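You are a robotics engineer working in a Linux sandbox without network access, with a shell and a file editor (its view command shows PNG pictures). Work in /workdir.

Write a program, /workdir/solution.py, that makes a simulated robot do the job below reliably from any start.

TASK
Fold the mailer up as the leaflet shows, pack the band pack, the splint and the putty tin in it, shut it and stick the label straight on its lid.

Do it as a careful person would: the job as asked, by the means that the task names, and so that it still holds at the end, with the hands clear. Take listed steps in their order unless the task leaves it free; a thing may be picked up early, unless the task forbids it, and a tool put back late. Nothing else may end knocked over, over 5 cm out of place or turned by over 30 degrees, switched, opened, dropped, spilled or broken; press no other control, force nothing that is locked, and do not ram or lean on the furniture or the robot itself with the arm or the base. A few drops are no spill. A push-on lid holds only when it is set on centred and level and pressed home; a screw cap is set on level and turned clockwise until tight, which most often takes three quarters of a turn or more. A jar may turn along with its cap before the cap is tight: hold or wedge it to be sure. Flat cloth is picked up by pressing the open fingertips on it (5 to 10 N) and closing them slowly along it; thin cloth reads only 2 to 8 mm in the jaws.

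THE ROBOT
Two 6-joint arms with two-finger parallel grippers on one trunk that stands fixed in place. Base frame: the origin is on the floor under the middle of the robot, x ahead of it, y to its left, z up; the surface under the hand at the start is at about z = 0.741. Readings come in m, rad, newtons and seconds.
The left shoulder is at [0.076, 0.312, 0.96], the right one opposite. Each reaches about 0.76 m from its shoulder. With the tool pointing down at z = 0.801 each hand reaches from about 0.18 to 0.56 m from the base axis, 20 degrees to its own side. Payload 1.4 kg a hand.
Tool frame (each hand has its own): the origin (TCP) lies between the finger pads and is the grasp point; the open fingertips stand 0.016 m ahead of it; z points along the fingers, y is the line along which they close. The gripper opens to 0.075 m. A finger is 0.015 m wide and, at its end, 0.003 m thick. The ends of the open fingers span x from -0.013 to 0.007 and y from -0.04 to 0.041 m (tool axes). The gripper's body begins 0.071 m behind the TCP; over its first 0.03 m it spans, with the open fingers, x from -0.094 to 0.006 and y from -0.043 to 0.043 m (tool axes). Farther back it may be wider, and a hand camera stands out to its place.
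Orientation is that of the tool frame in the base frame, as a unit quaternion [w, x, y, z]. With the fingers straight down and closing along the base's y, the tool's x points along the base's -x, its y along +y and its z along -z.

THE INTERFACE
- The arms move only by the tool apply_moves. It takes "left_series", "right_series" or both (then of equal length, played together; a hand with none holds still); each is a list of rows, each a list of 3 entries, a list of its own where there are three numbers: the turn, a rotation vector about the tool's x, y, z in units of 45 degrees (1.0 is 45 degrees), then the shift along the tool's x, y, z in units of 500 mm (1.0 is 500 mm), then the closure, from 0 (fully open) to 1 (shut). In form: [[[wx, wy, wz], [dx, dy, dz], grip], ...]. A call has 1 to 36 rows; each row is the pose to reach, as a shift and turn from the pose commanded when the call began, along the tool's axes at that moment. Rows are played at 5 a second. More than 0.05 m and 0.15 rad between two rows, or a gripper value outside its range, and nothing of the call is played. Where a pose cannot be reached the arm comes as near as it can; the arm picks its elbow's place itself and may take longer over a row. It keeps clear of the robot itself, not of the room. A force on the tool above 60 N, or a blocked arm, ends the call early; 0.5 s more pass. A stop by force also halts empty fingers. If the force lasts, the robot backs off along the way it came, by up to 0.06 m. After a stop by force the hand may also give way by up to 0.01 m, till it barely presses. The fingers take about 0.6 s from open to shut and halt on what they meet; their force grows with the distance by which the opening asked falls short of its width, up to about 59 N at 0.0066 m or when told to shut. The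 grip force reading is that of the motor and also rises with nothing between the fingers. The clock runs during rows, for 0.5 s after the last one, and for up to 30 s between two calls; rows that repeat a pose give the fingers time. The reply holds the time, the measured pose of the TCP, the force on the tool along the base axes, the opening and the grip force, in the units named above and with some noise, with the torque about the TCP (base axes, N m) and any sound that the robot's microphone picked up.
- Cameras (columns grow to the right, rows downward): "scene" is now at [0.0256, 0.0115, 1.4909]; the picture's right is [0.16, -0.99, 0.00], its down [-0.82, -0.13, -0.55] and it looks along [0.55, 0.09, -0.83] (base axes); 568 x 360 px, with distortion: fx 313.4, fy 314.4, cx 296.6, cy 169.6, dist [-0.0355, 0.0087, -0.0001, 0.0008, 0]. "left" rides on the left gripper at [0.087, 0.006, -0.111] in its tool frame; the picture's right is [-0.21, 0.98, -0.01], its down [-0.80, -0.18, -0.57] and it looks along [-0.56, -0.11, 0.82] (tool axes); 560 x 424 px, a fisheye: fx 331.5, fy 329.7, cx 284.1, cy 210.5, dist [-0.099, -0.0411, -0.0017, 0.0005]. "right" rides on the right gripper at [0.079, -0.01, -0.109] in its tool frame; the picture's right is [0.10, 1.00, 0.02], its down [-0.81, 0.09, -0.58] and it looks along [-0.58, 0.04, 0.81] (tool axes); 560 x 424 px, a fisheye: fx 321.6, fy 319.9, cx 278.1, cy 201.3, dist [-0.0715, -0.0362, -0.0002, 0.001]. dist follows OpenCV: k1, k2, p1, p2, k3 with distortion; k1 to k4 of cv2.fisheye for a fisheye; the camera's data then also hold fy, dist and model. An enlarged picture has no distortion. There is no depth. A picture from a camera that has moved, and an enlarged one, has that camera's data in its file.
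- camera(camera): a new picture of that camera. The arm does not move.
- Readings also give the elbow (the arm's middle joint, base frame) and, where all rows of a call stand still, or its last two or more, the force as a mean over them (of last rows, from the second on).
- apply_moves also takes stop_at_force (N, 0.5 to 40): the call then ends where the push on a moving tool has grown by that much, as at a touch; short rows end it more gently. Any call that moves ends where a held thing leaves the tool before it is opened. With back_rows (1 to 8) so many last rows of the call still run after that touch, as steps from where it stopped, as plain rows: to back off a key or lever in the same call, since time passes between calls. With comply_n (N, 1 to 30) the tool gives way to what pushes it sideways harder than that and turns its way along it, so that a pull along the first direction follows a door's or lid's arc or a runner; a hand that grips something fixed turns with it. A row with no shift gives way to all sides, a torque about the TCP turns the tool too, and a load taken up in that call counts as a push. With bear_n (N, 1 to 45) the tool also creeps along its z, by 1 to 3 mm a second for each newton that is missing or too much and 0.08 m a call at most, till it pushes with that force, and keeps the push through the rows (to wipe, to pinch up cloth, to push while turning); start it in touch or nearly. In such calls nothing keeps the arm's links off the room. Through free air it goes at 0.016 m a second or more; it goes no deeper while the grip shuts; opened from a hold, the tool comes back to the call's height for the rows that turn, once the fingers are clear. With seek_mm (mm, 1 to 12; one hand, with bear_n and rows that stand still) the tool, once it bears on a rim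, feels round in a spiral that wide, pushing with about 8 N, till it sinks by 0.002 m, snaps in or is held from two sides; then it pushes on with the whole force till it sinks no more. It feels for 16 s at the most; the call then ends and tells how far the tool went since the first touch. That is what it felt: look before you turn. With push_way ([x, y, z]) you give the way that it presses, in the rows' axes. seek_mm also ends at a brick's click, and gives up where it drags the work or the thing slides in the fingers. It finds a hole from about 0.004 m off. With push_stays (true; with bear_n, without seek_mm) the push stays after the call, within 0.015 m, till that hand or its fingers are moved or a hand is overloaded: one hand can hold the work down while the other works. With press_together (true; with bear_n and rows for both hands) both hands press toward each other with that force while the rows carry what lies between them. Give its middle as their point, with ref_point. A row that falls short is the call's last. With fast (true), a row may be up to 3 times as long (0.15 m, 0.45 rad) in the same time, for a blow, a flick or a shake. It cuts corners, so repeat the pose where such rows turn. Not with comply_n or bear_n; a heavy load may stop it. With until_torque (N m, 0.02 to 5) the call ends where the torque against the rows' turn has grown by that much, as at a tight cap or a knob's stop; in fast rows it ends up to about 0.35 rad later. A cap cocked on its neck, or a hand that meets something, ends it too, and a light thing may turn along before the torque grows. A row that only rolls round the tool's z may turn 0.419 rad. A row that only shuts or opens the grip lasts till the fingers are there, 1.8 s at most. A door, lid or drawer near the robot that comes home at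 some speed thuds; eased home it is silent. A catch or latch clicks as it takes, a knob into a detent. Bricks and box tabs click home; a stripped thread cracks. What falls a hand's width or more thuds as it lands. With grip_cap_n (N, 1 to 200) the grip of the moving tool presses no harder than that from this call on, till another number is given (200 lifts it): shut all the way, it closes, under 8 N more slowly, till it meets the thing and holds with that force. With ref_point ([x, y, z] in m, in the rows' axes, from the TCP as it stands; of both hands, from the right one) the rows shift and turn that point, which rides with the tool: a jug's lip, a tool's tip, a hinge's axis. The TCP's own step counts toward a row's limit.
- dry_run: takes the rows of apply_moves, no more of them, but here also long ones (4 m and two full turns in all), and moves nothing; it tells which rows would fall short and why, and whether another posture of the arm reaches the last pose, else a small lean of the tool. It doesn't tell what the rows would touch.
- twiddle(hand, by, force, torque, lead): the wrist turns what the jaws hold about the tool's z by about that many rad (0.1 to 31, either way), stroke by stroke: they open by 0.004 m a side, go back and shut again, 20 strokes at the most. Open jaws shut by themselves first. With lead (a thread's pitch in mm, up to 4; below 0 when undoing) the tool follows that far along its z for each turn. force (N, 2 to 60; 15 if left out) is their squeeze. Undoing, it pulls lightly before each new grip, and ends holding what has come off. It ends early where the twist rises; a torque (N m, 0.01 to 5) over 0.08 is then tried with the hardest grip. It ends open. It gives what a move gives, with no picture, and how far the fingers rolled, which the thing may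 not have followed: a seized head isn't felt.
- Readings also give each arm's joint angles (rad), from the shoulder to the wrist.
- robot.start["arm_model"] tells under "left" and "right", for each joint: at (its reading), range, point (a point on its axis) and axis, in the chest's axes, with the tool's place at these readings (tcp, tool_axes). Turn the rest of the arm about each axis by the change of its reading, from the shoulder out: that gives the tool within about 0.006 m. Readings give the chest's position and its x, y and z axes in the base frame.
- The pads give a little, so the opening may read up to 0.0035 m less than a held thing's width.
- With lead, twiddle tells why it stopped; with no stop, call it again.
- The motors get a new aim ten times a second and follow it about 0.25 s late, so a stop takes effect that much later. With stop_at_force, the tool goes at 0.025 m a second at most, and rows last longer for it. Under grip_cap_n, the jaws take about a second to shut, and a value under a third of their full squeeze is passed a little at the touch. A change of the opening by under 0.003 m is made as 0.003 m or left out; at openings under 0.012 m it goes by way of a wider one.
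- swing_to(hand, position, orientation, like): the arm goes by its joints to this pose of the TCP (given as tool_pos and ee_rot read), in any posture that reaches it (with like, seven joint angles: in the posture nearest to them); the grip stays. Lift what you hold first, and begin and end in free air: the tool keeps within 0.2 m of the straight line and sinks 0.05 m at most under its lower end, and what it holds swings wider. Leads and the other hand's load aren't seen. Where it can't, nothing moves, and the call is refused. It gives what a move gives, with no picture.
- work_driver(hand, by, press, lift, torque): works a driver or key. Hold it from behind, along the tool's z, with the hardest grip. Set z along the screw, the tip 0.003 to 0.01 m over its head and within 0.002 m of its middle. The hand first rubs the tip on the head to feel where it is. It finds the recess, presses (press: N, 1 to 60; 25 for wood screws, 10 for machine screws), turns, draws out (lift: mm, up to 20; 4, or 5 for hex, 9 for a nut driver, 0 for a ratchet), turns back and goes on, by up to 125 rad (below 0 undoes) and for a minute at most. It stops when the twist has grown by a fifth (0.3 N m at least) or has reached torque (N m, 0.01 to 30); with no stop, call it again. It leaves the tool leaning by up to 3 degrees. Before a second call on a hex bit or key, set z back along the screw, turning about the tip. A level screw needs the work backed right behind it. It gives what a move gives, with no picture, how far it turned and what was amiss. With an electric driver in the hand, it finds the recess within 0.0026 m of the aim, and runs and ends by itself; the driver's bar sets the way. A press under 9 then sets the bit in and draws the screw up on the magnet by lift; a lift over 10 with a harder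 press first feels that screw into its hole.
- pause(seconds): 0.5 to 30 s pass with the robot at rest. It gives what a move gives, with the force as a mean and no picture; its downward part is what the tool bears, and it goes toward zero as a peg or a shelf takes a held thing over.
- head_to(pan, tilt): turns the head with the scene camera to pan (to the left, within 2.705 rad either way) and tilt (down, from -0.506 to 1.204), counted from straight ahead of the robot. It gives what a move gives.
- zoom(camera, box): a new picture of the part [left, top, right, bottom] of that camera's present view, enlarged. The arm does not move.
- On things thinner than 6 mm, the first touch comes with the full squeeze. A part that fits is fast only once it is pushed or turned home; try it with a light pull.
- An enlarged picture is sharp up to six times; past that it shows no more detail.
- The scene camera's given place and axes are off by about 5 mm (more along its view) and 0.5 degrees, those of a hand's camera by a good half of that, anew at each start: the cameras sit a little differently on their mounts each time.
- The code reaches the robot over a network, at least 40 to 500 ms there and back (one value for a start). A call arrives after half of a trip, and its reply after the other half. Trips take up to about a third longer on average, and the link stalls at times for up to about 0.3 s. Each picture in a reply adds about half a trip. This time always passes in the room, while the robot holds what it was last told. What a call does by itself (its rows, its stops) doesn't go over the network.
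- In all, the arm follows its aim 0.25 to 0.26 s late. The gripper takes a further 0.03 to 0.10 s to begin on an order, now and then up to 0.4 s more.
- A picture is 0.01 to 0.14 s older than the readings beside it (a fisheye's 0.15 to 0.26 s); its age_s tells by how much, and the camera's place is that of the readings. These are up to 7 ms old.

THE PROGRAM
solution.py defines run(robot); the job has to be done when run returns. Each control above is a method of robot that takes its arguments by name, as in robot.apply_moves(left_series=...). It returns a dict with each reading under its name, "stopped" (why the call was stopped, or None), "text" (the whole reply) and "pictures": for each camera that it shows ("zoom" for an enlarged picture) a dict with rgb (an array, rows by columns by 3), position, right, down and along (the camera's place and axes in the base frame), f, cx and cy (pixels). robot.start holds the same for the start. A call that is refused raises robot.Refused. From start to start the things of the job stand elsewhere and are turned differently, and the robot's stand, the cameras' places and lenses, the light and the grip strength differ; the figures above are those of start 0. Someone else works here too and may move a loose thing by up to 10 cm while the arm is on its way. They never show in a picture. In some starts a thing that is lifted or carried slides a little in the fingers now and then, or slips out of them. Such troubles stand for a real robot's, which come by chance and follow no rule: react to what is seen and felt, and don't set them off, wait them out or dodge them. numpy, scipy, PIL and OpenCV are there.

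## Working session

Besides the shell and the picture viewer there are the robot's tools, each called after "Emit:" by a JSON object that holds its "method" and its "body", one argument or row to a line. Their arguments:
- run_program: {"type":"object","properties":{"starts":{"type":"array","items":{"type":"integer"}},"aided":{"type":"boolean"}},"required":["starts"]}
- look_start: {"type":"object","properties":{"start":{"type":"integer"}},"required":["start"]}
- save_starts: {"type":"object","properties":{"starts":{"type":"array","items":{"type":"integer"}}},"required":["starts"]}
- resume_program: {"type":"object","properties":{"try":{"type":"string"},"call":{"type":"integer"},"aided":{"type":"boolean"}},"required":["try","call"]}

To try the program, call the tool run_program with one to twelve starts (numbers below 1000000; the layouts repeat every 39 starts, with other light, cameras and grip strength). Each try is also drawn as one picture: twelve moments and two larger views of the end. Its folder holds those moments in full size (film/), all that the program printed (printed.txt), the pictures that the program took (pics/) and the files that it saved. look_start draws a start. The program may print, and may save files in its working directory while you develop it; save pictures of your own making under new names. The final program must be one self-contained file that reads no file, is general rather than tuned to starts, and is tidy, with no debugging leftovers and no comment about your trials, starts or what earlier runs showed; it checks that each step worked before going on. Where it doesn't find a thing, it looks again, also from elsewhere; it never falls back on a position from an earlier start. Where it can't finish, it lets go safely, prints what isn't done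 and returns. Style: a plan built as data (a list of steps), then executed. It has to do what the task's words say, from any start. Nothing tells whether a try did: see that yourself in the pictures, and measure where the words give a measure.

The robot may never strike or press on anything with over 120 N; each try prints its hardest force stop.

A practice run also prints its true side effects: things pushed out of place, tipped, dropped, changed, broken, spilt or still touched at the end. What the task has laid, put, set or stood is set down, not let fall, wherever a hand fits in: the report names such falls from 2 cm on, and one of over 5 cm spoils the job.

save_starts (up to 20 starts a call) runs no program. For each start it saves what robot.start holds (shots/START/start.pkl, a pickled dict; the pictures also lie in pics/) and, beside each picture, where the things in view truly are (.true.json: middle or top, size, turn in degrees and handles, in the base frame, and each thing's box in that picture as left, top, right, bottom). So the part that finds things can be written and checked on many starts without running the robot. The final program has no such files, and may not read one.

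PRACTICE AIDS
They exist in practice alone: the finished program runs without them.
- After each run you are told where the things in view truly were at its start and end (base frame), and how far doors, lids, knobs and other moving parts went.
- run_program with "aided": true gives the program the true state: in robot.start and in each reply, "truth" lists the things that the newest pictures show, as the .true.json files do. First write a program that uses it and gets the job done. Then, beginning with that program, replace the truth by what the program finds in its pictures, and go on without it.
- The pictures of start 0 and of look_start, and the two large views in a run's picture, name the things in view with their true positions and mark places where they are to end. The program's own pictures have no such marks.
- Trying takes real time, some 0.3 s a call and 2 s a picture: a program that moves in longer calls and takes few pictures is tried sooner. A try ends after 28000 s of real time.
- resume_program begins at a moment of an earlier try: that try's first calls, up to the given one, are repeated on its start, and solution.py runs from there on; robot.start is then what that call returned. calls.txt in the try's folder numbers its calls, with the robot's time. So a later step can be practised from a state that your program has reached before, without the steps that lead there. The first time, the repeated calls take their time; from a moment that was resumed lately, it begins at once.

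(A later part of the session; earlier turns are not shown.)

View /workdir/tmp/m.png

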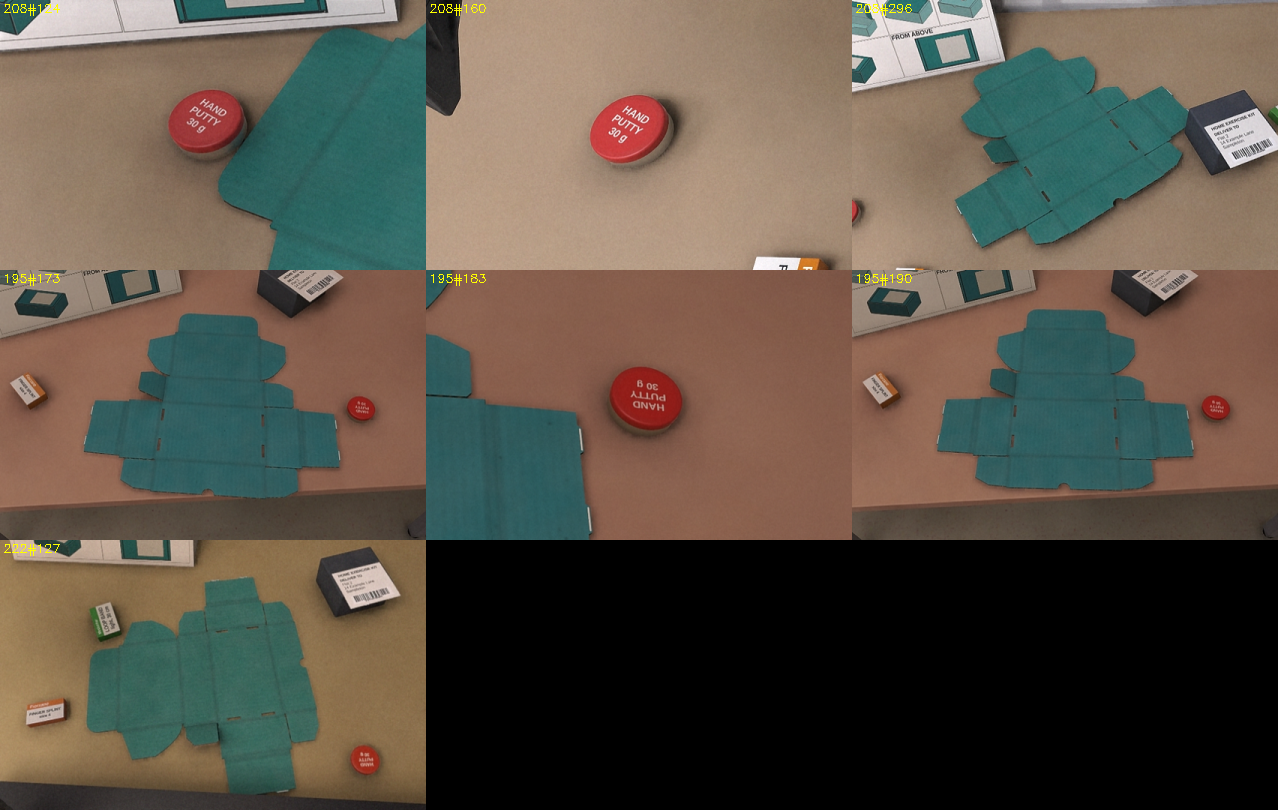

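```bash
cd /workdir && ls runs/143_start195/film | tr '\n' ' '; sed -n '183,190p' runs/143_start195/calls.txt | cut -c1-260; grep -E "CAL" runs/143_start195/log.txt; cat tools/fsn.py; for r in runs/143_*; do awk '/^STEP/{p=($0~"crease the front")} p&&/MOVED mailer|SEEN/' $r/log.txt | tail -4 | sed -E 's/\[[0-9]+s\]//; s/MOVED mailer//; s/c\[.*\|//' | tr -s ' ' | tr '\n' ';' | cut -c1-170; echo; done
```

```text
00_0s.png 01_8s.png 02_19s.png 03_54s.png 04_84s.png 05_112s.png 06_145s.png 07_186s.png 08_239s.png 09_321s.png 10_405s.png 11_480s.png 183 316.0 s apply_moves
184 320.7 s pause
185 324.4 s apply_moves
186 327.2 s apply_moves
187 330.5 s apply_moves
188 332.2 s apply_moves
189 335.8 s apply_moves
190 336.0 s zoom
  CAL 5/2.6 5/1.1 3/0.2 3/0.3 4/0.4 1/0.3 1/0.2 1/0.1 1/0.4 1/0.3
  CAL 8/2.8 3/0.6 2/0.5 2/0.4 1/0.4 2/0.3 1/0.5 2/0.1 3/0.3 3/0.4
import sys;sys.path.insert(0,'tools')
from top import *
from solution import *
from builtins import print
def fsnap(st,what,k=0):
    L=[l for l in open(f'/workdir/tmp/f{st}/log.txt') if l.startswith('STEP')];i=[j for j,l in enumerate(L) if what in l][k]
    s=pickle.load(open(f'/workdir/tmp/f{st}/snaps.pkl','rb'))[i];b=bench(st);vars(b).update(s['bench']);b.items={n:Item(**i) for n,i in b.items.items()};return b
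if __name__=='__main__':
  S.log=lambda *a:'why z' in str(a[0]) and print(*a)
  for st,what,act in ((13,'stand the back',raise_back),(23,'stand the back',raise_back),(36,'stand the back',raise_back),(12,'tuck',fold_tuck)):
    b=fsnap(st,what,-1 if st==12 else 0);print(st,pstr(b.mailer))
    try: act(b,0)
    except Trouble as e: print(e)
def rsnap(run,what,k=0):
    L=[l for l in open(f'/workdir/runs/{run}/log.txt') if l.startswith('STEP')];i=[j for j,l in enumerate(L) if what in l][k]
    s=pickle.load(open(f'/workdir/runs/{run}/snaps.pkl','rb'))[i];b=bench(int(run.split('start')[1])%39);vars(b).update(s['bench']);b.items={n:Item(**i) for n,i in b.items.items()}
    for h,a in b.arms.items(): a.errors,a.mount=s['arms'][h]
    return b
 [-18 2 56] 2 ; [24 3 -54] -1 ; [11 5 -4] 2 pinch>let_go; SEEN [474 31 745] -83 err[6 -4] 0.2 Lbe=36;

 SEEN [391 40 760] -89 err[-8 -2] -0.1 Rbe=39; [-18 -2 42] -1 ; [17 1 -42] 0 ; SEEN [390 38 760] -90 err[-8 -3] 0.2 F=8 Rbe=39;

 [-19 -1 43] 0 ; [18 2 -42] 0 ; SEEN [334 67 742] -84 err[0 4] 0.3 F=9 Lbe=38;

 SEEN [383 38 760] -90 err[2 -5] -0.0 Lbe=37; [-18 2 42] 1 ; [17 0 -40] 0 ; SEEN [382 39 760] -89 err[2 -6] -0.5 F=9 Lbe=37;

 SEEN [395 38 731] -90 err[1 -3] 0.1 Lbe=38; [-19 3 42] 2 ; [17 -2 -39] -1 ; SEEN [393 39 731] -89 err[1 -3] -0.2 F=9 Lbe=38;

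 SEEN [505 96 753] -53 err[2 -5] -0.1 Lbe=35; [-17 -7 43] 3 ; [16 7 -41] -3 ; SEEN [502 95 753] -52 err[3 -5] -0.2 F=10 Lbe=35;

 SEEN [369 100 747] -102 err[1 -1] 0.3 Lbe=38; [-19 5 44] 1 ; [18 -4 -42] 0 ; SEEN [369 102 747] -101 err[2 0] 0.0 F=9 Lbe=38;

 SEEN [354 39 740] -90 err[6 -4] -0.7 Rbe=39; [-18 -1 43] -1 ; [17 1 -41] 0 ; SEEN [354 39 740] -90 err[7 -4] -1.0 F=10 Rbe=38;

 SEEN [378 131 746] -82 err[4 3] -0.1 Lbe=37; [-20 -2 45] 0 ; [19 2 -41] 0 ; SEEN [376 132 746] -82 err[4 4] 0.3 F=11 Lbe=37;

 SEEN [418 21 755] 11 err[-2 -3] 0.3 Lbe=33; SEEN [418 21 755] 11 err[-2 -3] 0.3 Lbe=33; SEEN [418 21 755] 11 err[-2 -3] 0.3 Lbe=33; SEEN [418 21 755] 11 err[-2 -3] 0.3 L

 SEEN [395 37 747] -90 err[-2 -1] 0.1 Lbe=36; [-17 3 41] 1 ; [16 0 -40] 0 ; SEEN [394 39 747] -89 err[-2 -1] 0.1 F=8 Lbe=36;

 SEEN [383 85 749] -89 err[-3 -1] -0.3 Lbe=38; [-19 1 44] 0 ; [18 0 -41] 0 ; SEEN [381 86 749] -89 err[-4 -1] 0.4 F=10 Lbe=37;
```

```bash
cd /workdir && sed -n '/^class Stop/,$p' src/motion.py; grep -n "^def \|^class \|^[A-Z_]* =" src/motion.py | head -40 | cut -c1-140
```

```text
class Stop:
    """A station of a stroke: the tool poses that would do there, in the work's frame, and what each costs."""

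    poses: np.ndarray
    costs: np.ndarray
    angles: dict = field(default_factory=dict)  # the mailer's creases by then
    force: tuple = (0, 0, 0)  # to push with
    at: tuple = TIP  # the point of the tool that pushes
    without: tuple = ()  # what may be brushed
    closure: float = 1.0
    speed: float = 0.07  # of the way to it
    grasps: np.ndarray = None  # for each pose, the tool's turn on what it holds
    swing: float = 42  # how far the tool may turn on the way to it


def closure_for(opening):
    return 1 - opening * MM / FULL_OPENING


def touch(point, normal=None, like=None, finger=None, turns=TURNS, **more):
    """A stop with the fingertips at a point (mm), lying on a surface with this normal.

    like gives each orientation a cost. Of open fingers, the one that lies toward finger is meant.
    """
    costs = like(turns) if like else np.zeros(len(turns))
    turns, costs = turns[np.isfinite(costs)], costs[np.isfinite(costs)]
    place, thickness = np.asarray(point) * MM - turns @ TIP, 2.5 * MM
    if finger is not None:
        thickness /= 2
        half = (1 - more["closure"]) * FULL_OPENING / 2 + thickness
        place -= turns[:, :, 1] * (half * np.sign(turns[:, :, 1] @ finger))[:, None]
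    if normal is not None:
        place += np.outer(np.abs(normal @ turns) @ [8 * MM, thickness, 0], normal)
    return Stop(pose(turns, place), costs, **more)


def either(stops, dislike=1.0):
    """One stop with the poses of several; the earlier ones are liked better."""
    return replace(stops[0], grasps=None, poses=np.vstack([stop.poses for stop in stops]),
                   costs=np.concatenate([stop.costs + dislike * k for k, stop in enumerate(stops)]))


def near(axis, way, degrees, both_ways=False):
    """A liking for orientations with a tool axis (0, 1, 2) along a way, or either way; none beyond so many degrees."""
    def cost(turns):
        cosine = turns[:, :, axis] @ unit(way)
        off = np.arccos(np.clip(np.abs(cosine) if both_ways else cosine, -1, 1)) / (degrees * DEG)
        return np.where(off < 1, off ** 2, np.inf)
    return cost


def both(*likings):
    return lambda turns: sum(liking(turns) for liking in likings)


def plan_stroke(frame, stops, rooms):
    """A pose for each stop, such that the arm stays in reach, keeps clear and turns little; with their cost."""
    trail, total, last, last_grasps = [], None, None, None
    for stop, room in zip(stops, rooms):
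        T = frame @ stop.poses
        q, reach = solve_arm(room.hand, T)
        cost = stop.costs + 0.1 * q[:, 4] ** 4 + 6 * np.minimum(0, SIDE[room.hand] * T[:, 1, 2]) ** 2
        if np.any(stop.force):
            pushed = pushing(room.hand, T, frame[:3, :3] @ stop.force, stop.at)
            reach = np.minimum(reach, solve_arm(room.hand, pushed)[1])
            cost += (gap(T, pushed)[0] / 0.12) ** 2
        cost += np.where(reach > 0.04, (np.maximum(0, 0.3 - reach) / 0.2) ** 2, np.inf)
        kept = np.flatnonzero(np.isfinite(cost))
        before = np.zeros(len(kept), int)
        if last is not None and len(kept):
            cosine = (T[kept, :3, :3].reshape(-1, 9) @ last.reshape(-1, 9).T - 1) / 2
            ways = np.where(cosine > math.cos(stop.swing * DEG), 8 * (1 - cosine) * (42 / stop.swing) ** 2 + total, np.inf)
            if stop.grasps is not None and last_grasps is not None:
                ways += np.abs(stop.grasps[kept, None] - last_grasps)
            cost[kept] += ways.min(1)
            before, kept = ways.argmin(1)[np.isfinite(cost[kept])], kept[np.isfinite(cost[kept])]
        gaps = room.clearance(T[kept], stop.closure, touching=True) if len(kept) else np.zeros(0)
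        if np.any(stop.force) and len(kept):
            gaps = np.minimum(gaps, room.from_robot(pushed[kept], stop.closure))
        cost = cost[kept] + (np.maximum(0, 0.014 - gaps) / 0.006) ** 2
        best = [k for k in np.argsort(cost)[:500] if gaps[k] > 0]
        if not best:
            lack = "no room" if len(kept) else "no reach"
            raise Trouble(f"the {room.hand} hand has {lack} at stop {len(trail)} of its stroke")
        total, chosen = cost[best], kept[best]
        last, last_grasps = T[chosen, :3, :3], None if stop.grasps is None else stop.grasps[chosen]
        trail.append((T[chosen], before[best]))
    poses, k = [], 0
    for T, before in reversed(trail):
        poses.append(T[k])
        k = before[k]
    return np.array(poses[::-1]), float(total[0])


# ---------------------------------------------------------------- moving

class Arm:
    """One arm: what it was told, what it reads, and how its true pose differs from the read one."""

    # wrist zeros, turn and shift of the base, sag of four joints, play of two, turn and shift of the camera
    USUAL = np.array([0] * 9 + [0.0005, 0.0002, 0.0005, 0.0003, 0.0025, 0.0015] + [0] * 6, float)
    SPREAD = np.array([0.04] * 3 + [0.011] * 3 + [0.009] * 3 + [0.0003, 0.0003, 0.002, 0.001, 0.0015, 0.001]
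                      + [0.005] * 3 + [0.003] * 3)

    def __init__(self, hand, start):
        self.hand = hand
        self.errors = self.USUAL
        self.load = 0.0  # radius of what it carries
        self.wariness = 0.0  # a wider berth for the robot itself, after it has balked
        self.update(start)
        self.closure = float(np.clip(1 - self.opening / FULL_OPENING, 0, 1))
        self.told = self.sent = self.read
        self.trend = np.zeros(6)
        self.mount = inverse(self.read) @ View(start["pictures"][hand]).given

    def update(self, reply):
        self.read = read_pose(reply, self.hand)
        self.opening = reply[self.hand + "_opening"]
        self.force = np.array(reply[self.hand + "_contact_force"])

    def send(self, read):
        """The pose to send for a wanted reading: each joint is led by as much as its friction holds it back."""
        before, q = solve_arm(self.hand, np.array([self.told, read]))[0]
        self.trend = np.clip(self.trend + (q - before) / 0.004, -1, 1)
        led = forward(self.hand, q + JOINT_LAG * self.trend)[0]
        self.told, self.sent = read, blend(self.sent, led, 1 / max(1, *np.divide(gap(self.sent, led), (0.049, 0.147))))
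        return self.sent

    @staticmethod
    def _bend(torques, errors):
        bend = np.zeros_like(torques)
        bend[..., 3:] += errors[:3]
        bend[..., 1:5] += errors[9:13] * torques[..., 1:5]
        bend[..., 3:5] += errors[13:15] * np.tanh(torques[..., 3:5] / 0.1)
        return bend

    def _base(self, errors):
        return pose(None, errors[6:9]) @ about(ARM_BASE[self.hand], errors[3:6])

    def true_at(self, q, torques, errors):
        return self._base(errors) @ forward(self.hand, q + self._bend(torques, errors))[0]

    def to_true(self, read):
        q = solve_arm(self.hand, read)[0]
        return self.true_at(q, gravity_torques(self.hand, q), self.errors)

    def read_joints(self, true):
        q = solve_arm(self.hand, inverse(self._base(self.errors)) @ true)[0]
        return np.clip(q - self._bend(gravity_torques(self.hand, q), self.errors), JOINT_LOW + 0.02, JOINT_HIGH - 0.02)

    def to_read(self, true):
        return forward(self.hand, self.read_joints(true))[0]

    def camera_mount(self, errors=None):
        errors = self.errors if errors is None else errors
        return self.mount @ pose(rot(errors[15:18]), errors[18:21])

    @property
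    def at(self):
        return self.to_true(self.read)

    @property
    def aim(self):
        return self.to_true(self.told)


class Rig:
    """The robot, moved by true poses of its tools."""

    def __init__(self, robot):
        self.robot = robot
        self.arms = {hand: Arm(hand, robot.start) for hand in HANDS}
        self.reply = robot.start
        self.heard = ""

    def note(self, reply):
        self.reply = reply
        self.heard += reply["text"]
        for arm in self.arms.values():
            arm.update(reply)
        return reply

    def wait(self, seconds=0.5):
        self.note(self.robot.pause(seconds=seconds))

    def come_to_rest(self, hand):
        """After a stop, makes the commanded pose known again: it becomes the one that is read."""
        arm, read = self.arms[hand], self.arms[hand].read
        with contextlib.suppress(self.robot.Refused):
            self.note(self.robot.swing_to(hand=hand, position=read[:3, 3].tolist(), orientation=quaternion(read),
                                          like=reading_from_joints(hand, solve_arm(hand, read)[0])))
        arm.told = arm.sent = read

    def move(self, paths, speed=0.1, **options):
        """Plays paths of equal length together: {hand: [pose or (pose, closure), ...]}."""
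        return self.play(self.rows_along({hand: [(self.arms[hand].to_read(goal[0]), goal[1]) if isinstance(goal, tuple)
                                                 else (self.arms[hand].to_read(goal), None) for goal in path]
                                          for hand, path in paths.items()}, speed), **options)

    def rows_along(self, paths, speed):
        rows = {hand: [] for hand in paths}
        last = {hand: (self.arms[hand].told, self.arms[hand].closure) for hand in paths}
        for goals, pace in zip(zip(*paths.values()), np.broadcast_to(speed, len(next(iter(paths.values()))))):
            goals = {hand: (T, last[hand][1] if closure is None else closure) for hand, (T, closure) in zip(paths, goals)}
            gaps = np.array([gap(last[hand][0], goals[hand][0]) for hand in paths])
            count = max(1, math.ceil(5 * np.max(gaps / [pace, 0.5]) - 0.05))
            shares = np.arange(1, count + 1) / count
            for hand in paths:
                (A, a), (B, b) = last[hand], goals[hand]
                rows[hand] += zip(blend(A, B, shares), a + (b - a) * shares)
            last = goals
        return rows

    def follow(self, hand, joints, closure):
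        """Goes through joint vectors as briskly as rows allow; the fingers move half way."""
        q = np.vstack([np.linspace(a, b, 200) for a, b in zip(joints, joints[1:])])
        T = forward(hand, q)[0]
        shifts, turns = gap(T[:-1], T[1:])
        rows = np.cumsum(np.maximum(shifts / 0.033, turns / 0.105))
        count = max(1, math.ceil(rows[-1]))
        chosen = np.searchsorted(rows, rows[-1] * np.arange(1, count + 1) / count - 1e-9) + 1
        closures = [self.arms[hand].closure] * (count // 2) + [closure] * count
        return self.play({hand: list(zip(self.arms[hand].to_read(T[chosen]), closures))})

    def play(self, rows, slips=4, **options):
        """Plays rows of read poses and closures; tells whether all were played to the full.

        Card that only brushes both fingers stops the robot like a lost thing: so many such slips are passed over.
        """
        total = len(next(iter(rows.values())))
        size = math.ceil(total / math.ceil(total / 36))
        for first in range(0, total, size):
            series, before = {}, {hand: dict(vars(self.arms[hand])) for hand in rows}
            for hand, steps in rows.items():
                arm, steps = self.arms[hand], steps[first:first + size]
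                moves = inverse(arm.sent) @ np.array([arm.send(T) for T, _ in steps])
                series[hand + "_series"] = [[(rotvec(T[:3, :3]) / (45 * DEG)).tolist(), (T[:3, 3] / 0.5).tolist(),
                                             float(np.clip(closure, 0, 1))] for T, (_, closure) in zip(moves, steps)]
                arm.closure = steps[-1][1]
            try:
                reply = self.note(self.robot.apply_moves(**series, **options))
            except self.robot.Refused as refusal:
                for hand in rows:
                    vars(self.arms[hand]).update(before[hand])
                raise Trouble(f"a move was refused: {refusal}") from refusal
            if not reply["stopped"] and "out of reach" not in reply["text"]:
                continue
            for arm in self.arms.values():
                arm.wariness += 0.008 * bool(re.search("would meet|near the", reply["text"]) and arm.wariness < 0.02)
            wanted = {hand: [(arm.told, arm.closure)] for hand, arm in self.arms.items()}
            slipped = re.search(r"row (\d+).*left the tool", reply["text"])
            for hand in HANDS if slipped else rows:
                if reply["stopped"] or f"{hand} hand out of reach" in reply["text"]:
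                    self.come_to_rest(hand)
            if not (slipped and slips):
                return False
            rest = {hand: steps[min(first + int(slipped[1]), total) - 1:] for hand, steps in rows.items()}
            wanted.update({hand: steps[:1] for hand, steps in rest.items()})
            return self.play(self.rows_along(wanted, 0.16), slips - 1) and self.play(rest, slips - 1, **options)
        return True

    def grip(self, hand, closure, **options):
        return self.play({hand: [(self.arms[hand].told, closure)] * 2}, **options)
5:FULL_OPENING = 75 * MM
8:def arm_balls(hand, q):
18:def gripper_balls(T, closure):
28:def whole_arm(hand, T, closure):
35:def from_gripper(x, y, z, closure):
47:def nearest(centres, radii, points, reach=0.0):
55:class Room:
141:def _turns():
151:TURNS = _turns()
155:class Stop:
170:def closure_for(opening):
174:def touch(point, normal=None, like=None, finger=None, turns=TURNS, **more):
191:def either(stops, dislike=1.0):
197:def near(axis, way, degrees, both_ways=False):
206:def both(*likings):
210:def plan_stroke(frame, stops, rooms):
251:class Arm:
321:class Rig:
```

```bash
cd /workdir && python3 -c "
import cv2,numpy as np
ims=[cv2.imread(f'runs/143_start195/film/{n}.png') for n in ('09_321s','10_405s')]
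print([i.shape for i in ims])
cv2.imwrite('tmp/m.png',ims[0])"; cat > tmp/t.py <<'E'
from fsn import *
S.log=print
for run,k in (('143_start195',1),('143_start195',2),('143_start205',0)):
  b=rsnap(run,'crease the front' if '195' in run else 'lift the front',k);b.angles['front']=0
  hand='left'
  st=b.plan(hand,tipping(hand,'left back ear','front',b.angles));Mi=inverse(b.mailer)
  print(pstr(b.mailer))
  for T in st.poses[:6]: print(' ',apply(Mi@T,TIP)*1e3,(Mi@T)[:3,2]*9,(Mi@T)[:3,0]*9)
  T=b.pinning([(50,-98),(75,-98),(25,-98)],st);print('pin',apply(Mi@T,TIP)*1e3,(Mi@T)[:3,2]*9,(Mi@T)[:3,0]*9,'push',(Mi[:3,:3]@(apply(pushing('right',T,-16*EZ),TIP)-apply(T,TIP)))*1e3)
E
PYTHONPATH=tools:. python3 tmp/t.py
```

```text
[(400, 640, 3), (400, 640, 3)]Traceback (most recent call last):
  File "/workdir/tmp/t.py", line 1, in <module>
    from fsn import *
  File "/workdir/tools/fsn.py", line 2, in <module>
    from top import *
  File "/workdir/tools/top.py", line 2, in <module>
    import sys,os,pickle,numpy as np,cv2
ModuleNotFoundError: No module named 'cv2'
```

View /workdir/tmp/m.png

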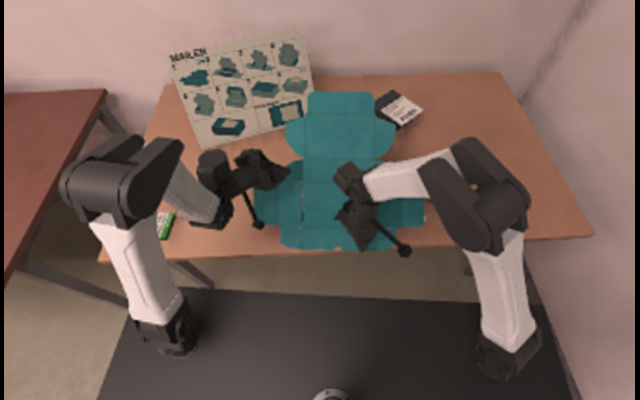

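```bash
cd /workdir && cat > p.sh <<'E'
cd /workdir; (echo "import sys;sys.path[:0]=['tools','.']"; echo "from fsn import *"; echo "S.log=lambda *a:0"; cat) > tmp/t.py; python3 tmp/t.py
E
sh p.sh <<'E'
for run,k in (('143_start195',1),('143_start195',2),('143_start195',4),('143_start205',0),('143_start197',0)):
  b=rsnap(run,'crease the front' if '195' in run else 'lift the front',k);b.angles['front']=0
  ear=handle_of(b);hand=ear.split()[0]
  st=b.plan(hand,tipping(hand,ear,'front',b.angles));Mi=inverse(b.mailer)
  print(pstr(b.mailer))
  for T in st.poses[3:5]: print(' ',apply(Mi@T,TIP)*1e3,(Mi@T)[:3,2]*9,(Mi@T)[:3,0]*9)
  try: T=b.pinning([(-SIDE[hand]*x,-98) for x in (50,75,25)],st);print('pin',apply(Mi@T,TIP)*1e3,(Mi@T)[:3,2]*9,(Mi@T)[:3,0]*9,'push',(Mi[:3,:3]@(apply(pushing(OTHER[hand],T,-16*EZ),TIP)-apply(T,TIP)))*1e3)
  except Trouble as e: print(e)
E
grep -n "def pushing" -A14 src/core.py; grep -n "STIFF" src/core.py | head -3
```

```text
[440 2 745] -91
  [-124 56 97] [6 6 -4] [2 -6 -6]
  [-124 25 126] [6 6 -2] [2 -4 -8]
pin [50 -98 5] [-2 0 -9] [6 -6 -1] push [24 -17 -32]
[450 4 745] -88
  [-124 56 97] [6 6 -4] [2 -6 -6]
  [-124 25 126] [6 6 -2] [2 -4 -8]
pin [50 -98 5] [-2 0 -9] [6 -6 -1] push [22 -19 -33]
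[457 22 745] -86
  [-124 56 97] [6 6 -4] [2 -6 -6]
  [-124 25 126] [6 6 -2] [2 -4 -8]
pin [50 -98 5] [-2 0 -9] [6 -6 -1] push [22 -20 -36]
[393 39 731] -89
  [-124 56 97] [6 4 -5] [1 -7 -5]
  [-124 25 126] [6 6 -3] [1 -5 -7]
pin [50 -98 5] [-2 0 -9] [8 -4 -2] push [27 -18 -30]
[390 38 760] -90
  [124 56 97] [-6 6 -4] [-2 -6 -6]
  [124 25 126] [-6 6 -2] [-2 -4 -8]
pin [-50 -98 5] [2 -0 -9] [-8 -4 -2] push [-20 -17 -23]
174:def pushing(hand, T, force, at=TIP):
175-    """The pose to ask of the soft joints so that a point of the tool, stopped at T, pushes with this force."""
176-    q = solve_arm(hand, T)[0]
177-    _, points, lines = forward(hand, q)
178-    levers = np.cross(lines, apply(T, at)[..., None, :] - points)
179-    return forward(hand, q + (levers @ np.asarray(force, float)[..., None])[..., 0] / JOINT_STIFFNESS)[0]
180-
181-
182-def gravity_torques(hand, q):
183-    T, points, lines = forward(hand, q)
184-    middles = np.concatenate([(points[..., 1:4, :] + points[..., 2:5, :]) / 2, points[..., 4:5, :],
185-                              apply(T, [-0.044, 0, -0.095])[..., None, :]], -2)
186-    weights = -9.81 * np.triu(np.tile([1.24, 0.85, 0.46, 0.35, 0.6], (6, 1)), -1)
187-    moments = weights @ middles - weights.sum(1)[:, None] * points
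188-    return lines[..., 0] * moments[..., 1] - lines[..., 1] * moments[..., 0]
125:JOINT_STIFFNESS = np.array([80.0, 80, 80, 10, 10, 10])
179:    return forward(hand, q + (levers @ np.asarray(force, float)[..., None])[..., 0] / JOINT_STIFFNESS)[0]
```

```bash
cd /workdir && for r in 213 226 215 231; do echo == $r; X=' (F|B|[LR][fb]e)=[-0-9(!)]+|MOVED (band|splint|putty)[^;]*' W=250 sh s.sh 143_start$r "crease the left side" "lock the left" | head -9; done
```

```text
== 213
@#279] crease left side (0); DRAG 3 to [404 130 747] -94; Ro=3 Ri=6; MOVED mailer [1 22 63] 0 ; MOVED mailer [-1 -22 -60] 0 ; lid=3 Lo=7 Ro=3 Ri=6
#308] crease left side (1); MOVED mailer [2 22 63] 0 ; MOVED mailer [-2 -22 -60] 0 ; Lo=7 Ro=3 Ri=7
#325] crease left side (2); MOVED mailer [2 21 63] 0 ; MOVED mailer [-2 -21 -60] 0 ; lid=3 Lo=7 Ro=3 Ri=7
#342] raise left side (0); Lo=6 Ro=3 Ri=7
#358] crease left side (3); MOVED mailer [1 21 63] 0 ; MOVED mailer [-1 -21 -59] 0 ; MOVED mailer [0 -1 -4] 0 pinch>let_go; lid=3 Lo=7 Ro=3 Ri=7
#375] crease left side (4); MOVED mailer [1 22 63] 0 ; MOVED mailer [-1 -22 -60] 0 ; lid=3 Lo=7 Ro=3 Ri=7;PRINT NOT DONE;

== 226
@#300] crease left side (0); MOVED mailer [0 22 63] 0 ; MOVED mailer [0 -22 -59] 0 ; MOVED mailer [0 0 -4] 0 pinch>let_go; Lo=7 Ri=7
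#317] crease left side (1); MOVED mailer [0 23 64] 0 ; MOVED mailer [0 -23 -60] 0 ; MOVED mailer [0 0 -4] 0 pinch>let_go; lid=3 Lo=7 Ri=7
#334] crease left side (2); MOVED mailer [0 21 63] 0 ; MOVED mailer [0 -21 -60] 0 ; Lo=7 Ri=7
#351] raise left side (0); Lo=6 Ri=7
#367] raise left side (1); Lo=6 Ri=7
#383] raise left side (2); Lo=6 Ri=7
#398] raise left side (3); Lo=6 Ri=7
#414] raise left side (4); Lo=6 Ri=7;PRINT NOT DONE;

== 215

== 231
@#274] crease left side (0); MOVED mailer [1 21 64] 0 ; MOVED mailer [-1 -21 -60] 0 ; MOVED mailer [0 0 -4] 0 pinch>let_go; lid=6 Lo=6 Ro=3 Ri=6
#291] crease left side (1); MOVED mailer [1 21 64] 0 ; MOVED mailer [-1 -21 -60] 0 ; MOVED mailer [0 0 -4] 0 pinch>let_go; lid=6 Lo=7 Ri=7
#308] crease left side (2); MOVED mailer [1 22 64] 0 ; MOVED mailer [-1 -22 -59] 0 ; MOVED mailer [0 0 -5] 0 pinch>let_go; lid=6 Lo=7 Ri=7
#325] raise left side (0); lid=5 Lo=54 Li=28 Ro=3 Ri=7
#341] raise right side (0); lid=6 Lo=53 Li=27 Ro=3 Ri=6
#357] raise right side (1); lid=6 Lo=53 Li=27 Ri=7
#373] raise right side (2); lid=6 Lo=54 Li=28 Ro=46 Ri=42;
```

```bash
cd /workdir && for r in 226 213 215 231 197 200 202; do echo == $r; awk '/^STEP/{p=($0~"raise the (left|right) side");if(p)printf "%s %s ",$6,$8} p&&/lag/{sub(/ *\[[0-9]+s\] [0-9\/]+/,"");printf "%s",$0} p&&/SEEN/{match($0,/[LR]o=.*/);print " =>",substr($0,RSTART)}' runs/143_start$r/log.txt | sed -E 's/ [LR][fb]e=[-0-9(!)]+//g; s/ z\[[-0-9 ]+\] (F\[[-0-9 ]+\]) o-?0/ \1/; s/  +/ /g' | grep lag | cut -c1-170 | head -4; done
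```

```text
== 226
left (0) lag[1 5 6]: l tip[-54 -5 98] z[5 4 -6] F[-0 1 0] o51 r tip[29 -6 4] F[1 -0 20] => Lo=6 Ri=7
left (1) lag[2 6 6]: l tip[-54 -6 98] z[5 3 -6] F[0 0 1] o51 r tip[29 -5 4] F[-0 -1 19] => Lo=6 Ri=7
left (2) lag[2 5 6]: l tip[-55 -5 98] z[5 4 -6] F[-1 -2 1] o51 r tip[30 -5 4] F[2 0 19] => Lo=6 Ri=7
left (3) lag[1 5 6]: l tip[-53 -5 98] z[5 4 -6] F[-0 -0 1] o51 r tip[29 -6 4] F[1 -0 18] => Lo=6 Ri=7
== 213
left (0) lag[-0 5 5]: l tip[-52 -5 99] z[5 4 -6] F[-1 1 -1] o51 r tip[28 -5 2] F[-1 -0 18] => Lo=6 Ro=3 Ri=7
== 215
left (0) lag[0 3 6]: l tip[-52 -3 97] z[6 2 -7] F[0 3 -2] o51 r tip[27 -8 0] F[1 -0 19] => SEEN [665s] [394 70 740] -89 err[6 -5] -0.1 c[92] 1s | F=85 B=76 Li=8
left (1) lag[3 3 5]: l tip[-54 -3 98] z[6 2 -7] F[0 5 -2] o51 r tip[28 -6 1] F[-0 -1 17] => SEEN [704s] [394 70 740] -89 err[6 -5] -0.1 c[92] 1s | F=85 B=76 Li=8
left (2) lag[0 6 6]: l tip[-52 -6 97] z[6 2 -7] F[-0 -0 1] o52 r tip[29 -6 0] F[-0 1 20] => SEEN [744s] [394 70 740] -89 err[6 -5] -0.1 c[93] 1s | F=85 B=76 Li=8
left (3) lag[1 3 6]: l tip[-53 -3 97] z[6 2 -7] F[-2 2 -0] o51 r tip[28 -6 0] F[2 -0 22] => SEEN [782s] [394 71 740] -89 err[6 -4] -0.2 c[93] 2s | F=85 B=75 Li=8
== 231
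left (0) lag[8 -2 3]: l tip[-60 2 101] z[5 4 -6] F[-4 1 3] o50 r tip[32 -5 -1] F[-1 0 17] Li=12 Lt=44 Lo=92 => Lo=54 Li=28 Ro=3 Ri=7
right (0) lag[-2 3 7]: r tip[54 -3 96] z[-6 2 -7] F[2 -2 1] o52 l tip[-24 -6 2] F[0 0 19] Lt=27 => Lo=53 Li=27 Ro=3 Ri=6
right (1) lag[-3 5 8]: r tip[55 -5 95] z[-6 2 -7] F[1 0 1] o52 l tip[-26 -7 2] F[-0 -0 19] Lt=27 => Lo=53 Li=27 Ri=7
right (2) lag[0 0 1]: r tip[46 -0 92] z[-3 2 -8] F[3 -3 3] o52 l tip[-25 -7 1] F[-1 1 19] Rt=71 Ri=16 Ro=72 => Lo=54 Li=28 Ro=46 Ri=42
== 197
left (0) lag[1 3 5]: l tip[-54 -3 99] z[5 4 -6] F[-0 2 -1] o51 r tip[32 -6 3] F[-0 1 17] => SEEN [678s] [390 38 760] -90 err[-8 -2] -0.5 c[96] 2s | F=83 B=82 Li=8
left (1) lag[2 4 6]: l tip[-54 -4 98] z[5 4 -6] F[0 3 -1] o51 r tip[31 -5 3] F[0 0 18] => Lo=3 Li=22
 lag[1 -1 -3]: l tip[-50 1 102] z[4 4 -7] F[-1 3 3] o51 r tip[30 -4 3] F[1 1 18] Li=33 Lt=30 Lo=90 => Lo=50 Li=35(!31)
right (0) lag[-4 2 5]: r tip[56 -2 98] z[-6 2 -7] F[2 -1 1] o51 l tip[-30 -6 3] F[1 2 18] Rt=30 Ri=78 Ro=60 => Lo=49 Li=30 Ro=36(!24) Ri=43(!58)
== 200
left (0) lag[3 -0 3]: l tip[-55 0 100] z[6 3 -7] F[-2 -1 2] o51 r tip[31 -6 2] F[-0 0 18] Li=76 Lt=30 Lo=59 => Lo=24 Li=58 Ri=10
left (1) lag[1 1 2]: l tip[-53 -1 102] z[5 4 -6] F[-0 -0 -1] o52 r tip[30 -6 2] F[2 -0 18] Lt=20 Lo=90 => Lo=54(!49) Li=53(!58) Ri=10
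right (0) lag[-2 4 7]: r tip[54 -4 96] z[-6 2 -7] F[1 -0 -0] o51 l tip[-30 -5 4] F[1 0 19] Lt=15 => Lo=53(!49) Li=53(!58) Ri=9
 lag[-3 5 7]: r tip[55 -5 96] z[-6 2 -7] F[1 -1 2] o52 l tip[-29 -5 4] F[0 0 18] Lt=15 => Lo=48 Li=55 Ri=8
== 202
left (0) lag[1 4 7]: l tip[-53 -4 96] z[6 2 -7] F[-1 -1 1] o51 r tip[29 -6 1] F[-0 0 18] => Lo=6 Ri=7
left (1) lag[1 4 7]: l tip[-53 -4 96] z[6 2 -7] F[0 -1 1] o51 r tip[29 -7 1] F[1 0 18] => Lo=6 Ri=7
left (2) lag[7 -1 2]: l tip[-55 1 97] z[4 3 -8] F[-2 -0 4] o52 r tip[30 -7 0] F[-1 2 18] Li=12 Lt=41 Lo=92 => Lo=51 Li=32(!27) Ri=7
 lag[-1 5 8]: r tip[53 -5 95] z[-6 2 -7] F[-2 4 0] o52 l tip[-27 -6 1] F[-2 -0 22] Lt=26 => Lo=52 Li=27 Ro=4 Ri=14
```

```bash
cd /workdir && for r in 205 218; do echo == $r; X='@@@' W=170 sh g.sh 143_start$r "turn in the left back ear" 9; done; python3 tools/pic.py 143_start205:258,274 143_start218:274 cols=3 scale=0.75
```

```text
== 205
STEP [477s #243] turn in the left back ear (0)
 7/7 lag[1 -4 -6]: l tip[-67 35 19] F[-0 1 -1] o0 r tip[30 -6 2] F[0 0 15] o0 Lbe=144 B=80
 SEEN [398 42 731] -93 | F=86 B=80 lid=4 Lfe=-8 Lbe=85 Rfe=-8 Rbe=-12 Ri=8
STEP [518s #258] turn in the left front ear (0)
 7/7 lag[-1 8 2]: l tip[-68 -35 11] F[-1 -3 2] o0 r tip[32 -4 4] F[-0 -1 14] o0 Rt=6 Lfe=148
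 SEEN [398 43 731] -93 | F=82 B=79 lid=4 Lfe=-2(!82) Lbe=84 Rfe=-7 Rbe=-12 Ri=8
STEP [560s #274] turn in the left front ear (1)
 7/7 lag[-2 9 0]: l tip[-67 -37 16] F[-2 2 -0] o0 r tip[32 -4 3] F[0 0 15] o0 Rt=6 Lfe=151
 SEEN [398 43 731] -93 | F=81 B=79 lid=4 Lfe=0(!84) Lbe=85 Rfe=-8 Rbe=-12 Ri=7
== 218
STEP [466s #244] turn in the left back ear (0)
 7/7 lag[-2 -5 -4]: l tip[-64 37 19] F[-1 2 -1] o0 r tip[30 -5 -0] F[-1 2 16] o0 Lbe=144
 SEEN [406 41 746] -93 | F=86 B=83 lid=9 Lfe=-7 Lbe=83 Rfe=-7 Rbe=-14 Ri=12 Rw=-8
STEP [505s #258] turn in the left front ear (0)
 7/7 lag[-2 6 1]: l tip[-67 -33 12] F[-1 1 0] o0 r tip[35 -5 2] F[1 -1 14] o0 Lfe=146
 SEEN [407 41 746] -93 | F=82 B=83 lid=9 Lfe=-1(!82) Lbe=83 Rfe=-7 Rbe=-14 Ri=12 Rw=-8
STEP [544s #272] turn in the left front ear (1)
 7/7 lag[-2 7 0]: l tip[-67 -35 16] F[-1 2 -1] o0 r tip[33 -4 1] F[0 -0 13] o0 Lfe=148
 SEEN [407 41 746] -93 | F=81 B=82 lid=9 Lfe=-0(!84) Lbe=83 Rfe=-7 Rbe=-15 Ri=12 Rw=-8
```

View /workdir/tmp/m.png

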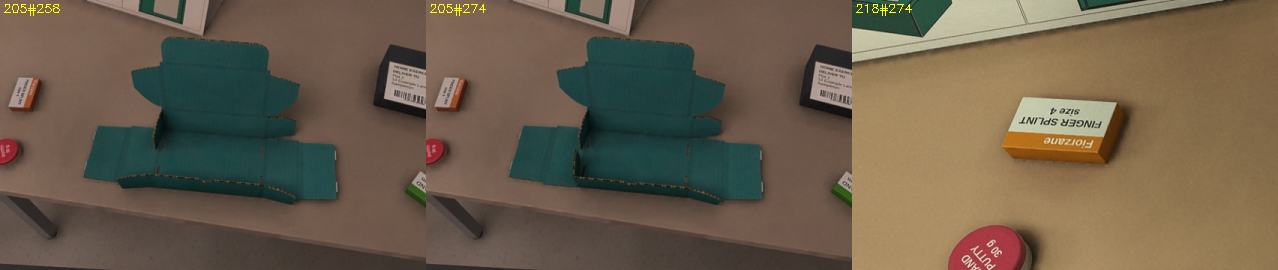

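```bash
cd /workdir && sed -n '/^class MailerFit/,$p' src/sight.py; sed -n '/^def find_mailer/,/^def [a-z_]*(/p' src/look.py; ls tools; cat tools/bad*.py | head -50
```

```text
class MailerFit:
    """Finds the place and the creases with which the mailer looks as in a view."""

    def __init__(self, view, height, locked=None):
        self.view, self.height, self.contrast, self.locked = view, height, greenness(view.rgb), locked or {}
        teal = tealness(view.rgb)
        parts = blobs(closed(teal > 0.5, 7), 1200)
        if not parts:
            raise Trouble("the mailer is not in sight")
        self.card = binary_fill_holes(parts[0])
        self.gain = cv2.resize(np.maximum(teal, 0.5 * self.card) - 0.4, None, fx=0.5, fy=0.5, interpolation=cv2.INTER_AREA)
        dx, dy = (cv2.Sobel(cv2.GaussianBlur(self.contrast, (0, 0), 0.7), -1, *order) for order in ((1, 0), (0, 1)))
        edges, heading = cv2.Canny(dx.astype(np.int16), dy.astype(np.int16), 18, 30, L2gradient=True) > 0, np.arctan2(-dy, -dx)
        self.from_edges = np.array([cv2.distanceTransform(
            (~(edges & (np.abs(wrap(heading - k * math.pi / 8)) < 0.5))).astype(np.uint8), cv2.DIST_L2, 3) for k in range(16)])

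    @staticmethod
    def state(mailer, angles):
        angles = {**angles, **{f"{hand} rolled": rolled(angles, hand) for hand in HANDS}}
        return np.array([*mailer[:2, 3], yaw_of(mailer), *(angles[name] for name in BENDS)])

    def unpack(self, x):
        angles = {name: float(x[k]) for name, k in BEND_INDEX.items()}
        for hand in HANDS:
            roll = angles.pop(f"{hand} rolled")
            angles[f"{hand} top"] = float(np.interp(roll, (0, 65, 110, 180), (0, 5, 36, 80)))
            angles[f"{hand} inner"] = roll - angles[f"{hand} top"]
        return level(x[0], x[1], self.height, x[2]), {**angles, **self.locked}

    def places(self, x):
        mailer, angles = self.unpack(x)
        return mailer @ np.array(list(folded(angles).values())[1:])

    def rims(self, places):
        """The rims of the faces that are turned to the camera, and points a little outside them."""
        eyes = apply(inverse(places), self.view.pose[:3, 3])[RIM_OWNERS]
        points = RIM + np.outer(np.sign(eyes[:, 2]), EZ) * CARD / 2
        T = places[RIM_OWNERS]
        return np.einsum("nij,knj->kni", T[:, :3, :3], [points, points + MM * RIM_OUTWARD]) + T[:, :3, 3]

    def silhouette(self, places):
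        mask = np.zeros(self.gain.shape, np.uint8)
        for T, panel in zip(places, PANELS.values()):
            cv2.fillPoly(mask, [np.round(4 * self.view.project(apply(T, panel[3])) - 2).astype(np.int32)], 1, shift=3)
        return mask

    def showing(self, places, mask):
        """For each point of the rims: its pixel, the way across the rim there, and how clearly it ought to show."""
        back, rims = inverse(places), self.rims(places)
        eyes, points = apply(back, self.view.pose[:3, 3]), apply(back, rims[0])
        rays = unit(eyes[:, None] - points)
        ahead = (CARD / 2 - points[..., 2]) / (rays[..., 2] + 1e-9)
        hides = (panel_at(points + rays * ahead[..., None]) == np.arange(len(places))[:, None]) & (ahead > 4 * MM)
        own = rays[RIM_OWNERS, np.arange(len(RIM))]
        pixels, beyond = self.view.project(rims)
        lengthwise = self.view.project(rims[0] + np.cross(rims[1] - rims[0], places[RIM_OWNERS, :3, 2])) - pixels
        across = unit(lengthwise[:, ::-1] * (1, -1))
        across *= np.sign(np.sum(across * (beyond - pixels), 1))[:, None]
        stands_out = sample(mask, (pixels + 5 * across)[None] / 2)[0] == 0
        cut_shows = RIM_CUT & (np.sum(own * RIM_OUTWARD, 1) > 0.3)
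        clear = ~hides.any(0) & (stands_out | cut_shows) & self.view.inside(pixels) & (np.abs(own[:, 2]) > 0.02)
        length = np.linalg.norm(lengthwise, axis=1)
        return pixels, across, clear * length / length.max()

    def weights(self, x):
        places = self.places(x)
        return self.showing(places, self.silhouette(places))[2]

    def covering(self, x):
        return np.sum(self.gain, where=self.silhouette(self.places(x)) > 0)

    def score(self, x, blur=2.0):
        places = self.places(x)
        mask = self.silhouette(places)
        pixels, across, weights = self.showing(places, mask)
        columns, rows = np.clip(pixels.round().astype(int), 0, self.view.size - 1).T
        away = self.from_edges[np.round(np.arctan2(across[:, 1], across[:, 0]) * 8 / math.pi).astype(int) % 16, rows, columns]
        return weights @ (np.exp(-(away / blur) ** 2) - 0.4) + 0.2 * np.sum(self.gain, where=mask > 0)

    def refine(self, x, reaches=(7, 4, 2.5), give=4.0):
        """The nearest good fit, and the panels of it whose rims are not where they should show."""
        x, agree = fit_outline(self.view, self.contrast, lambda x: self.rims(self.places(x)), x,
                               np.array([0.01, 0.01, 0.06] + [give] * len(BENDS)), reaches, lambda x: 0.3 * self.weights(x))
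        x[3:] = np.clip(x[3:], *np.transpose(list(BENDS.values())))
        weights = self.weights(x)
        missing, due = np.bincount(RIM_OWNERS, weights * ~agree), np.bincount(RIM_OWNERS, weights)
        return x, [name for name, a, b in zip(PANELS, missing, due) if a > 1.5 + 0.25 * b]

    def locate(self, x, turns):
        """Shifts and turns the mailer as it is till it covers the card in the picture."""
        def centred(x):
            middles = [self.view.on_plane(np.argwhere(mask).mean(0)[::-1] * scale, self.height) if mask.any() else 0
                       for mask, scale in ((self.card[::2, ::2], 2), (self.silhouette(self.places(x)), 2))]
            return x + np.pad((middles[0] - middles[1])[:2], (0, len(x) - 2))

        ways = np.eye(len(x))[:3]
        x = max([x] + [centred(centred(x + ways[2] * turn * DEG)) for turn in turns], key=self.covering)
        for step in (8, 4, 4, 2, 2):
            for way in ways * np.array([[MM], [MM], [0.4 * DEG]]):
                x = max((x + k * step * way for k in (0, -1, 1)), key=self.covering)
        return x

    def scan(self, x, names, step):
        """The best state with any angle of a crease, or of a side wall's two: it stays rolled up only when upright."""
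        index = [BEND_INDEX[name] for name in names]
        grid = np.stack(np.meshgrid(*(np.arange(*BENDS[name], step) for name in names)), -1).reshape(-1, len(names))
        grid = grid[(grid[:, -1] < 135) | (grid[:, 0] > 78)]
        states = np.tile(x, (len(grid), 1))
        states[:, index] = grid
        return max([x, *states], key=lambda y: self.score(y, 1.5 + step / 4) - np.interp(np.abs(y - x).sum(), (0, 15, 25, 60), (0, 1.5, 1.5, 6)))

    def track(self, mailer, guesses, turns):
        """From where the mailer was and what its creases may be to what they are; and how well that covers the card."""
        x, doubtful = max((self.refine(self.locate(self.state(mailer, angles), turns)) for angles in guesses),
                          key=lambda fit: self.score(fit[0]))
        doubtful += [name for name in PANELS if np.ptp([angles.get(name, 0) for angles in guesses]) > 3]
        for _ in range(3):
            y, doubtful = x, set(doubtful) - set(self.locked)
            if {"back", "lid"} & doubtful:
                y = self.scan(y if self.locked.get("left outer") else self.scan(y, ["back"], 1.5), ["lid"], 2)
            for name in BENDS:
                hand = name.split()[0]
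                if name.endswith("outer") and set(side_panels(hand)[:3]) & doubtful:
                    y = self.scan(y, [name, f"{hand} rolled"], 7.5)
                elif name in doubtful and name not in ("back", "lid"):
                    y = self.scan(y, [name], 2.5)
            if y is x:
                break
            y, doubtful = self.refine(y)
            if self.score(y) < self.score(x) + 0.5:
                break
            x = y
        mask = self.silhouette(self.places(x)) > 0
        mask[mask] = self.view.on_plane(2 * np.argwhere(mask)[:, ::-1], self.height)[:, 0] > IN_SIGHT
        card = cv2.resize(self.card.astype(np.uint8), mask.shape[::-1]) > 0
        return *self.unpack(x), np.sum(mask & card) / np.sum(mask | card)


def lid_angle(view, mailer):
    """A lowered lid has much the same outline at any angle. Its fold tells it: from behind, the first edge across the box."""
    angles, beside_label = np.arange(LOWERED, 93, 0.25), [(x, 244, 0) for x in (*range(-84, -50), *range(64, 84))]
    places = mailer @ np.array([folded({"back": 90, "lid": angle})["lid"] for angle in angles])
    shades = hues(sample(view.rgb, view.project(apply(places, np.array(beside_label) * MM))))
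    steps = np.linalg.norm(np.median(shades[8:] - shades[:-8], axis=1), axis=1)
    steps[unit(apply(inverse(places[:-8]), view.pose[:3, 3]))[:, 2] > -0.04] = 0
    first = np.argmax(steps >= min(0.08, steps.max()))
    return float(min(90, angles[first + np.argmax(steps[first:first + 10]) + 4]))
def find_mailer(bench):
    """Measures the mailer's place and creases."""
    eyes, height = bench.eyes, bench.mailer[2, 3]
    middle, half = ((0, 0.025, 0.09), (0.25, 0.18)) if "right side" in bench.achieved else (HUB, (0.33, 0.26))
    guesses = [bench.seen] + [bench.angles] * (bench.angles != bench.seen)

    def find():
        mailer = bench.mailer
        for turns in ((-30, -15, 0, 15, 30), range(0, 360, 15)):
            fit = MailerFit(eyes.close_up(apply(mailer, middle), *half), height, bench.locked_creases())
            mailer, angles, cover = fit.track(mailer, guesses, turns)
            if angles["lid"] > LOWERED and "right side" in bench.achieved:
                angles["lid"] = lid_angle(fit.view, mailer)
                angles["tuck"] = 100 if angles["lid"] > 60 else 72
            if cover > 0.86:
                return mailer, angles
            whole = MailerFit(eyes.overview(), height)
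            mailer = whole.unpack(whole.locate(whole.state(mailer, bench.seen), [0]))[0]
        return (mailer, angles) if cover > 0.75 else None

    mailer, bench.seen = eyes.search("mailer", find)
    bench.shift(mailer)
    bench.angles = dict(bench.seen)


def item_near(bench, name, spot):
cal1.py
cal2.py
cal3.py
cal4.py
diag.py
dry.py
dryan.py
dryan2.py
dryan3.py
dryan4.py
ed.py
edges.pkl
eye.py
fake.py
feas.py
fsn.py
geo.py
kin0.py
lag.py
lay.py
layouts.py
lidv.py
looks.py
mont.py
peeks.py
pic.py
rect0.py
res.py
sil.py
stubs.py
sum.py
surv.py
top.py
top2.py
trk.py
v1.pycat: 'tools/bad*.py': No such file or directory
```

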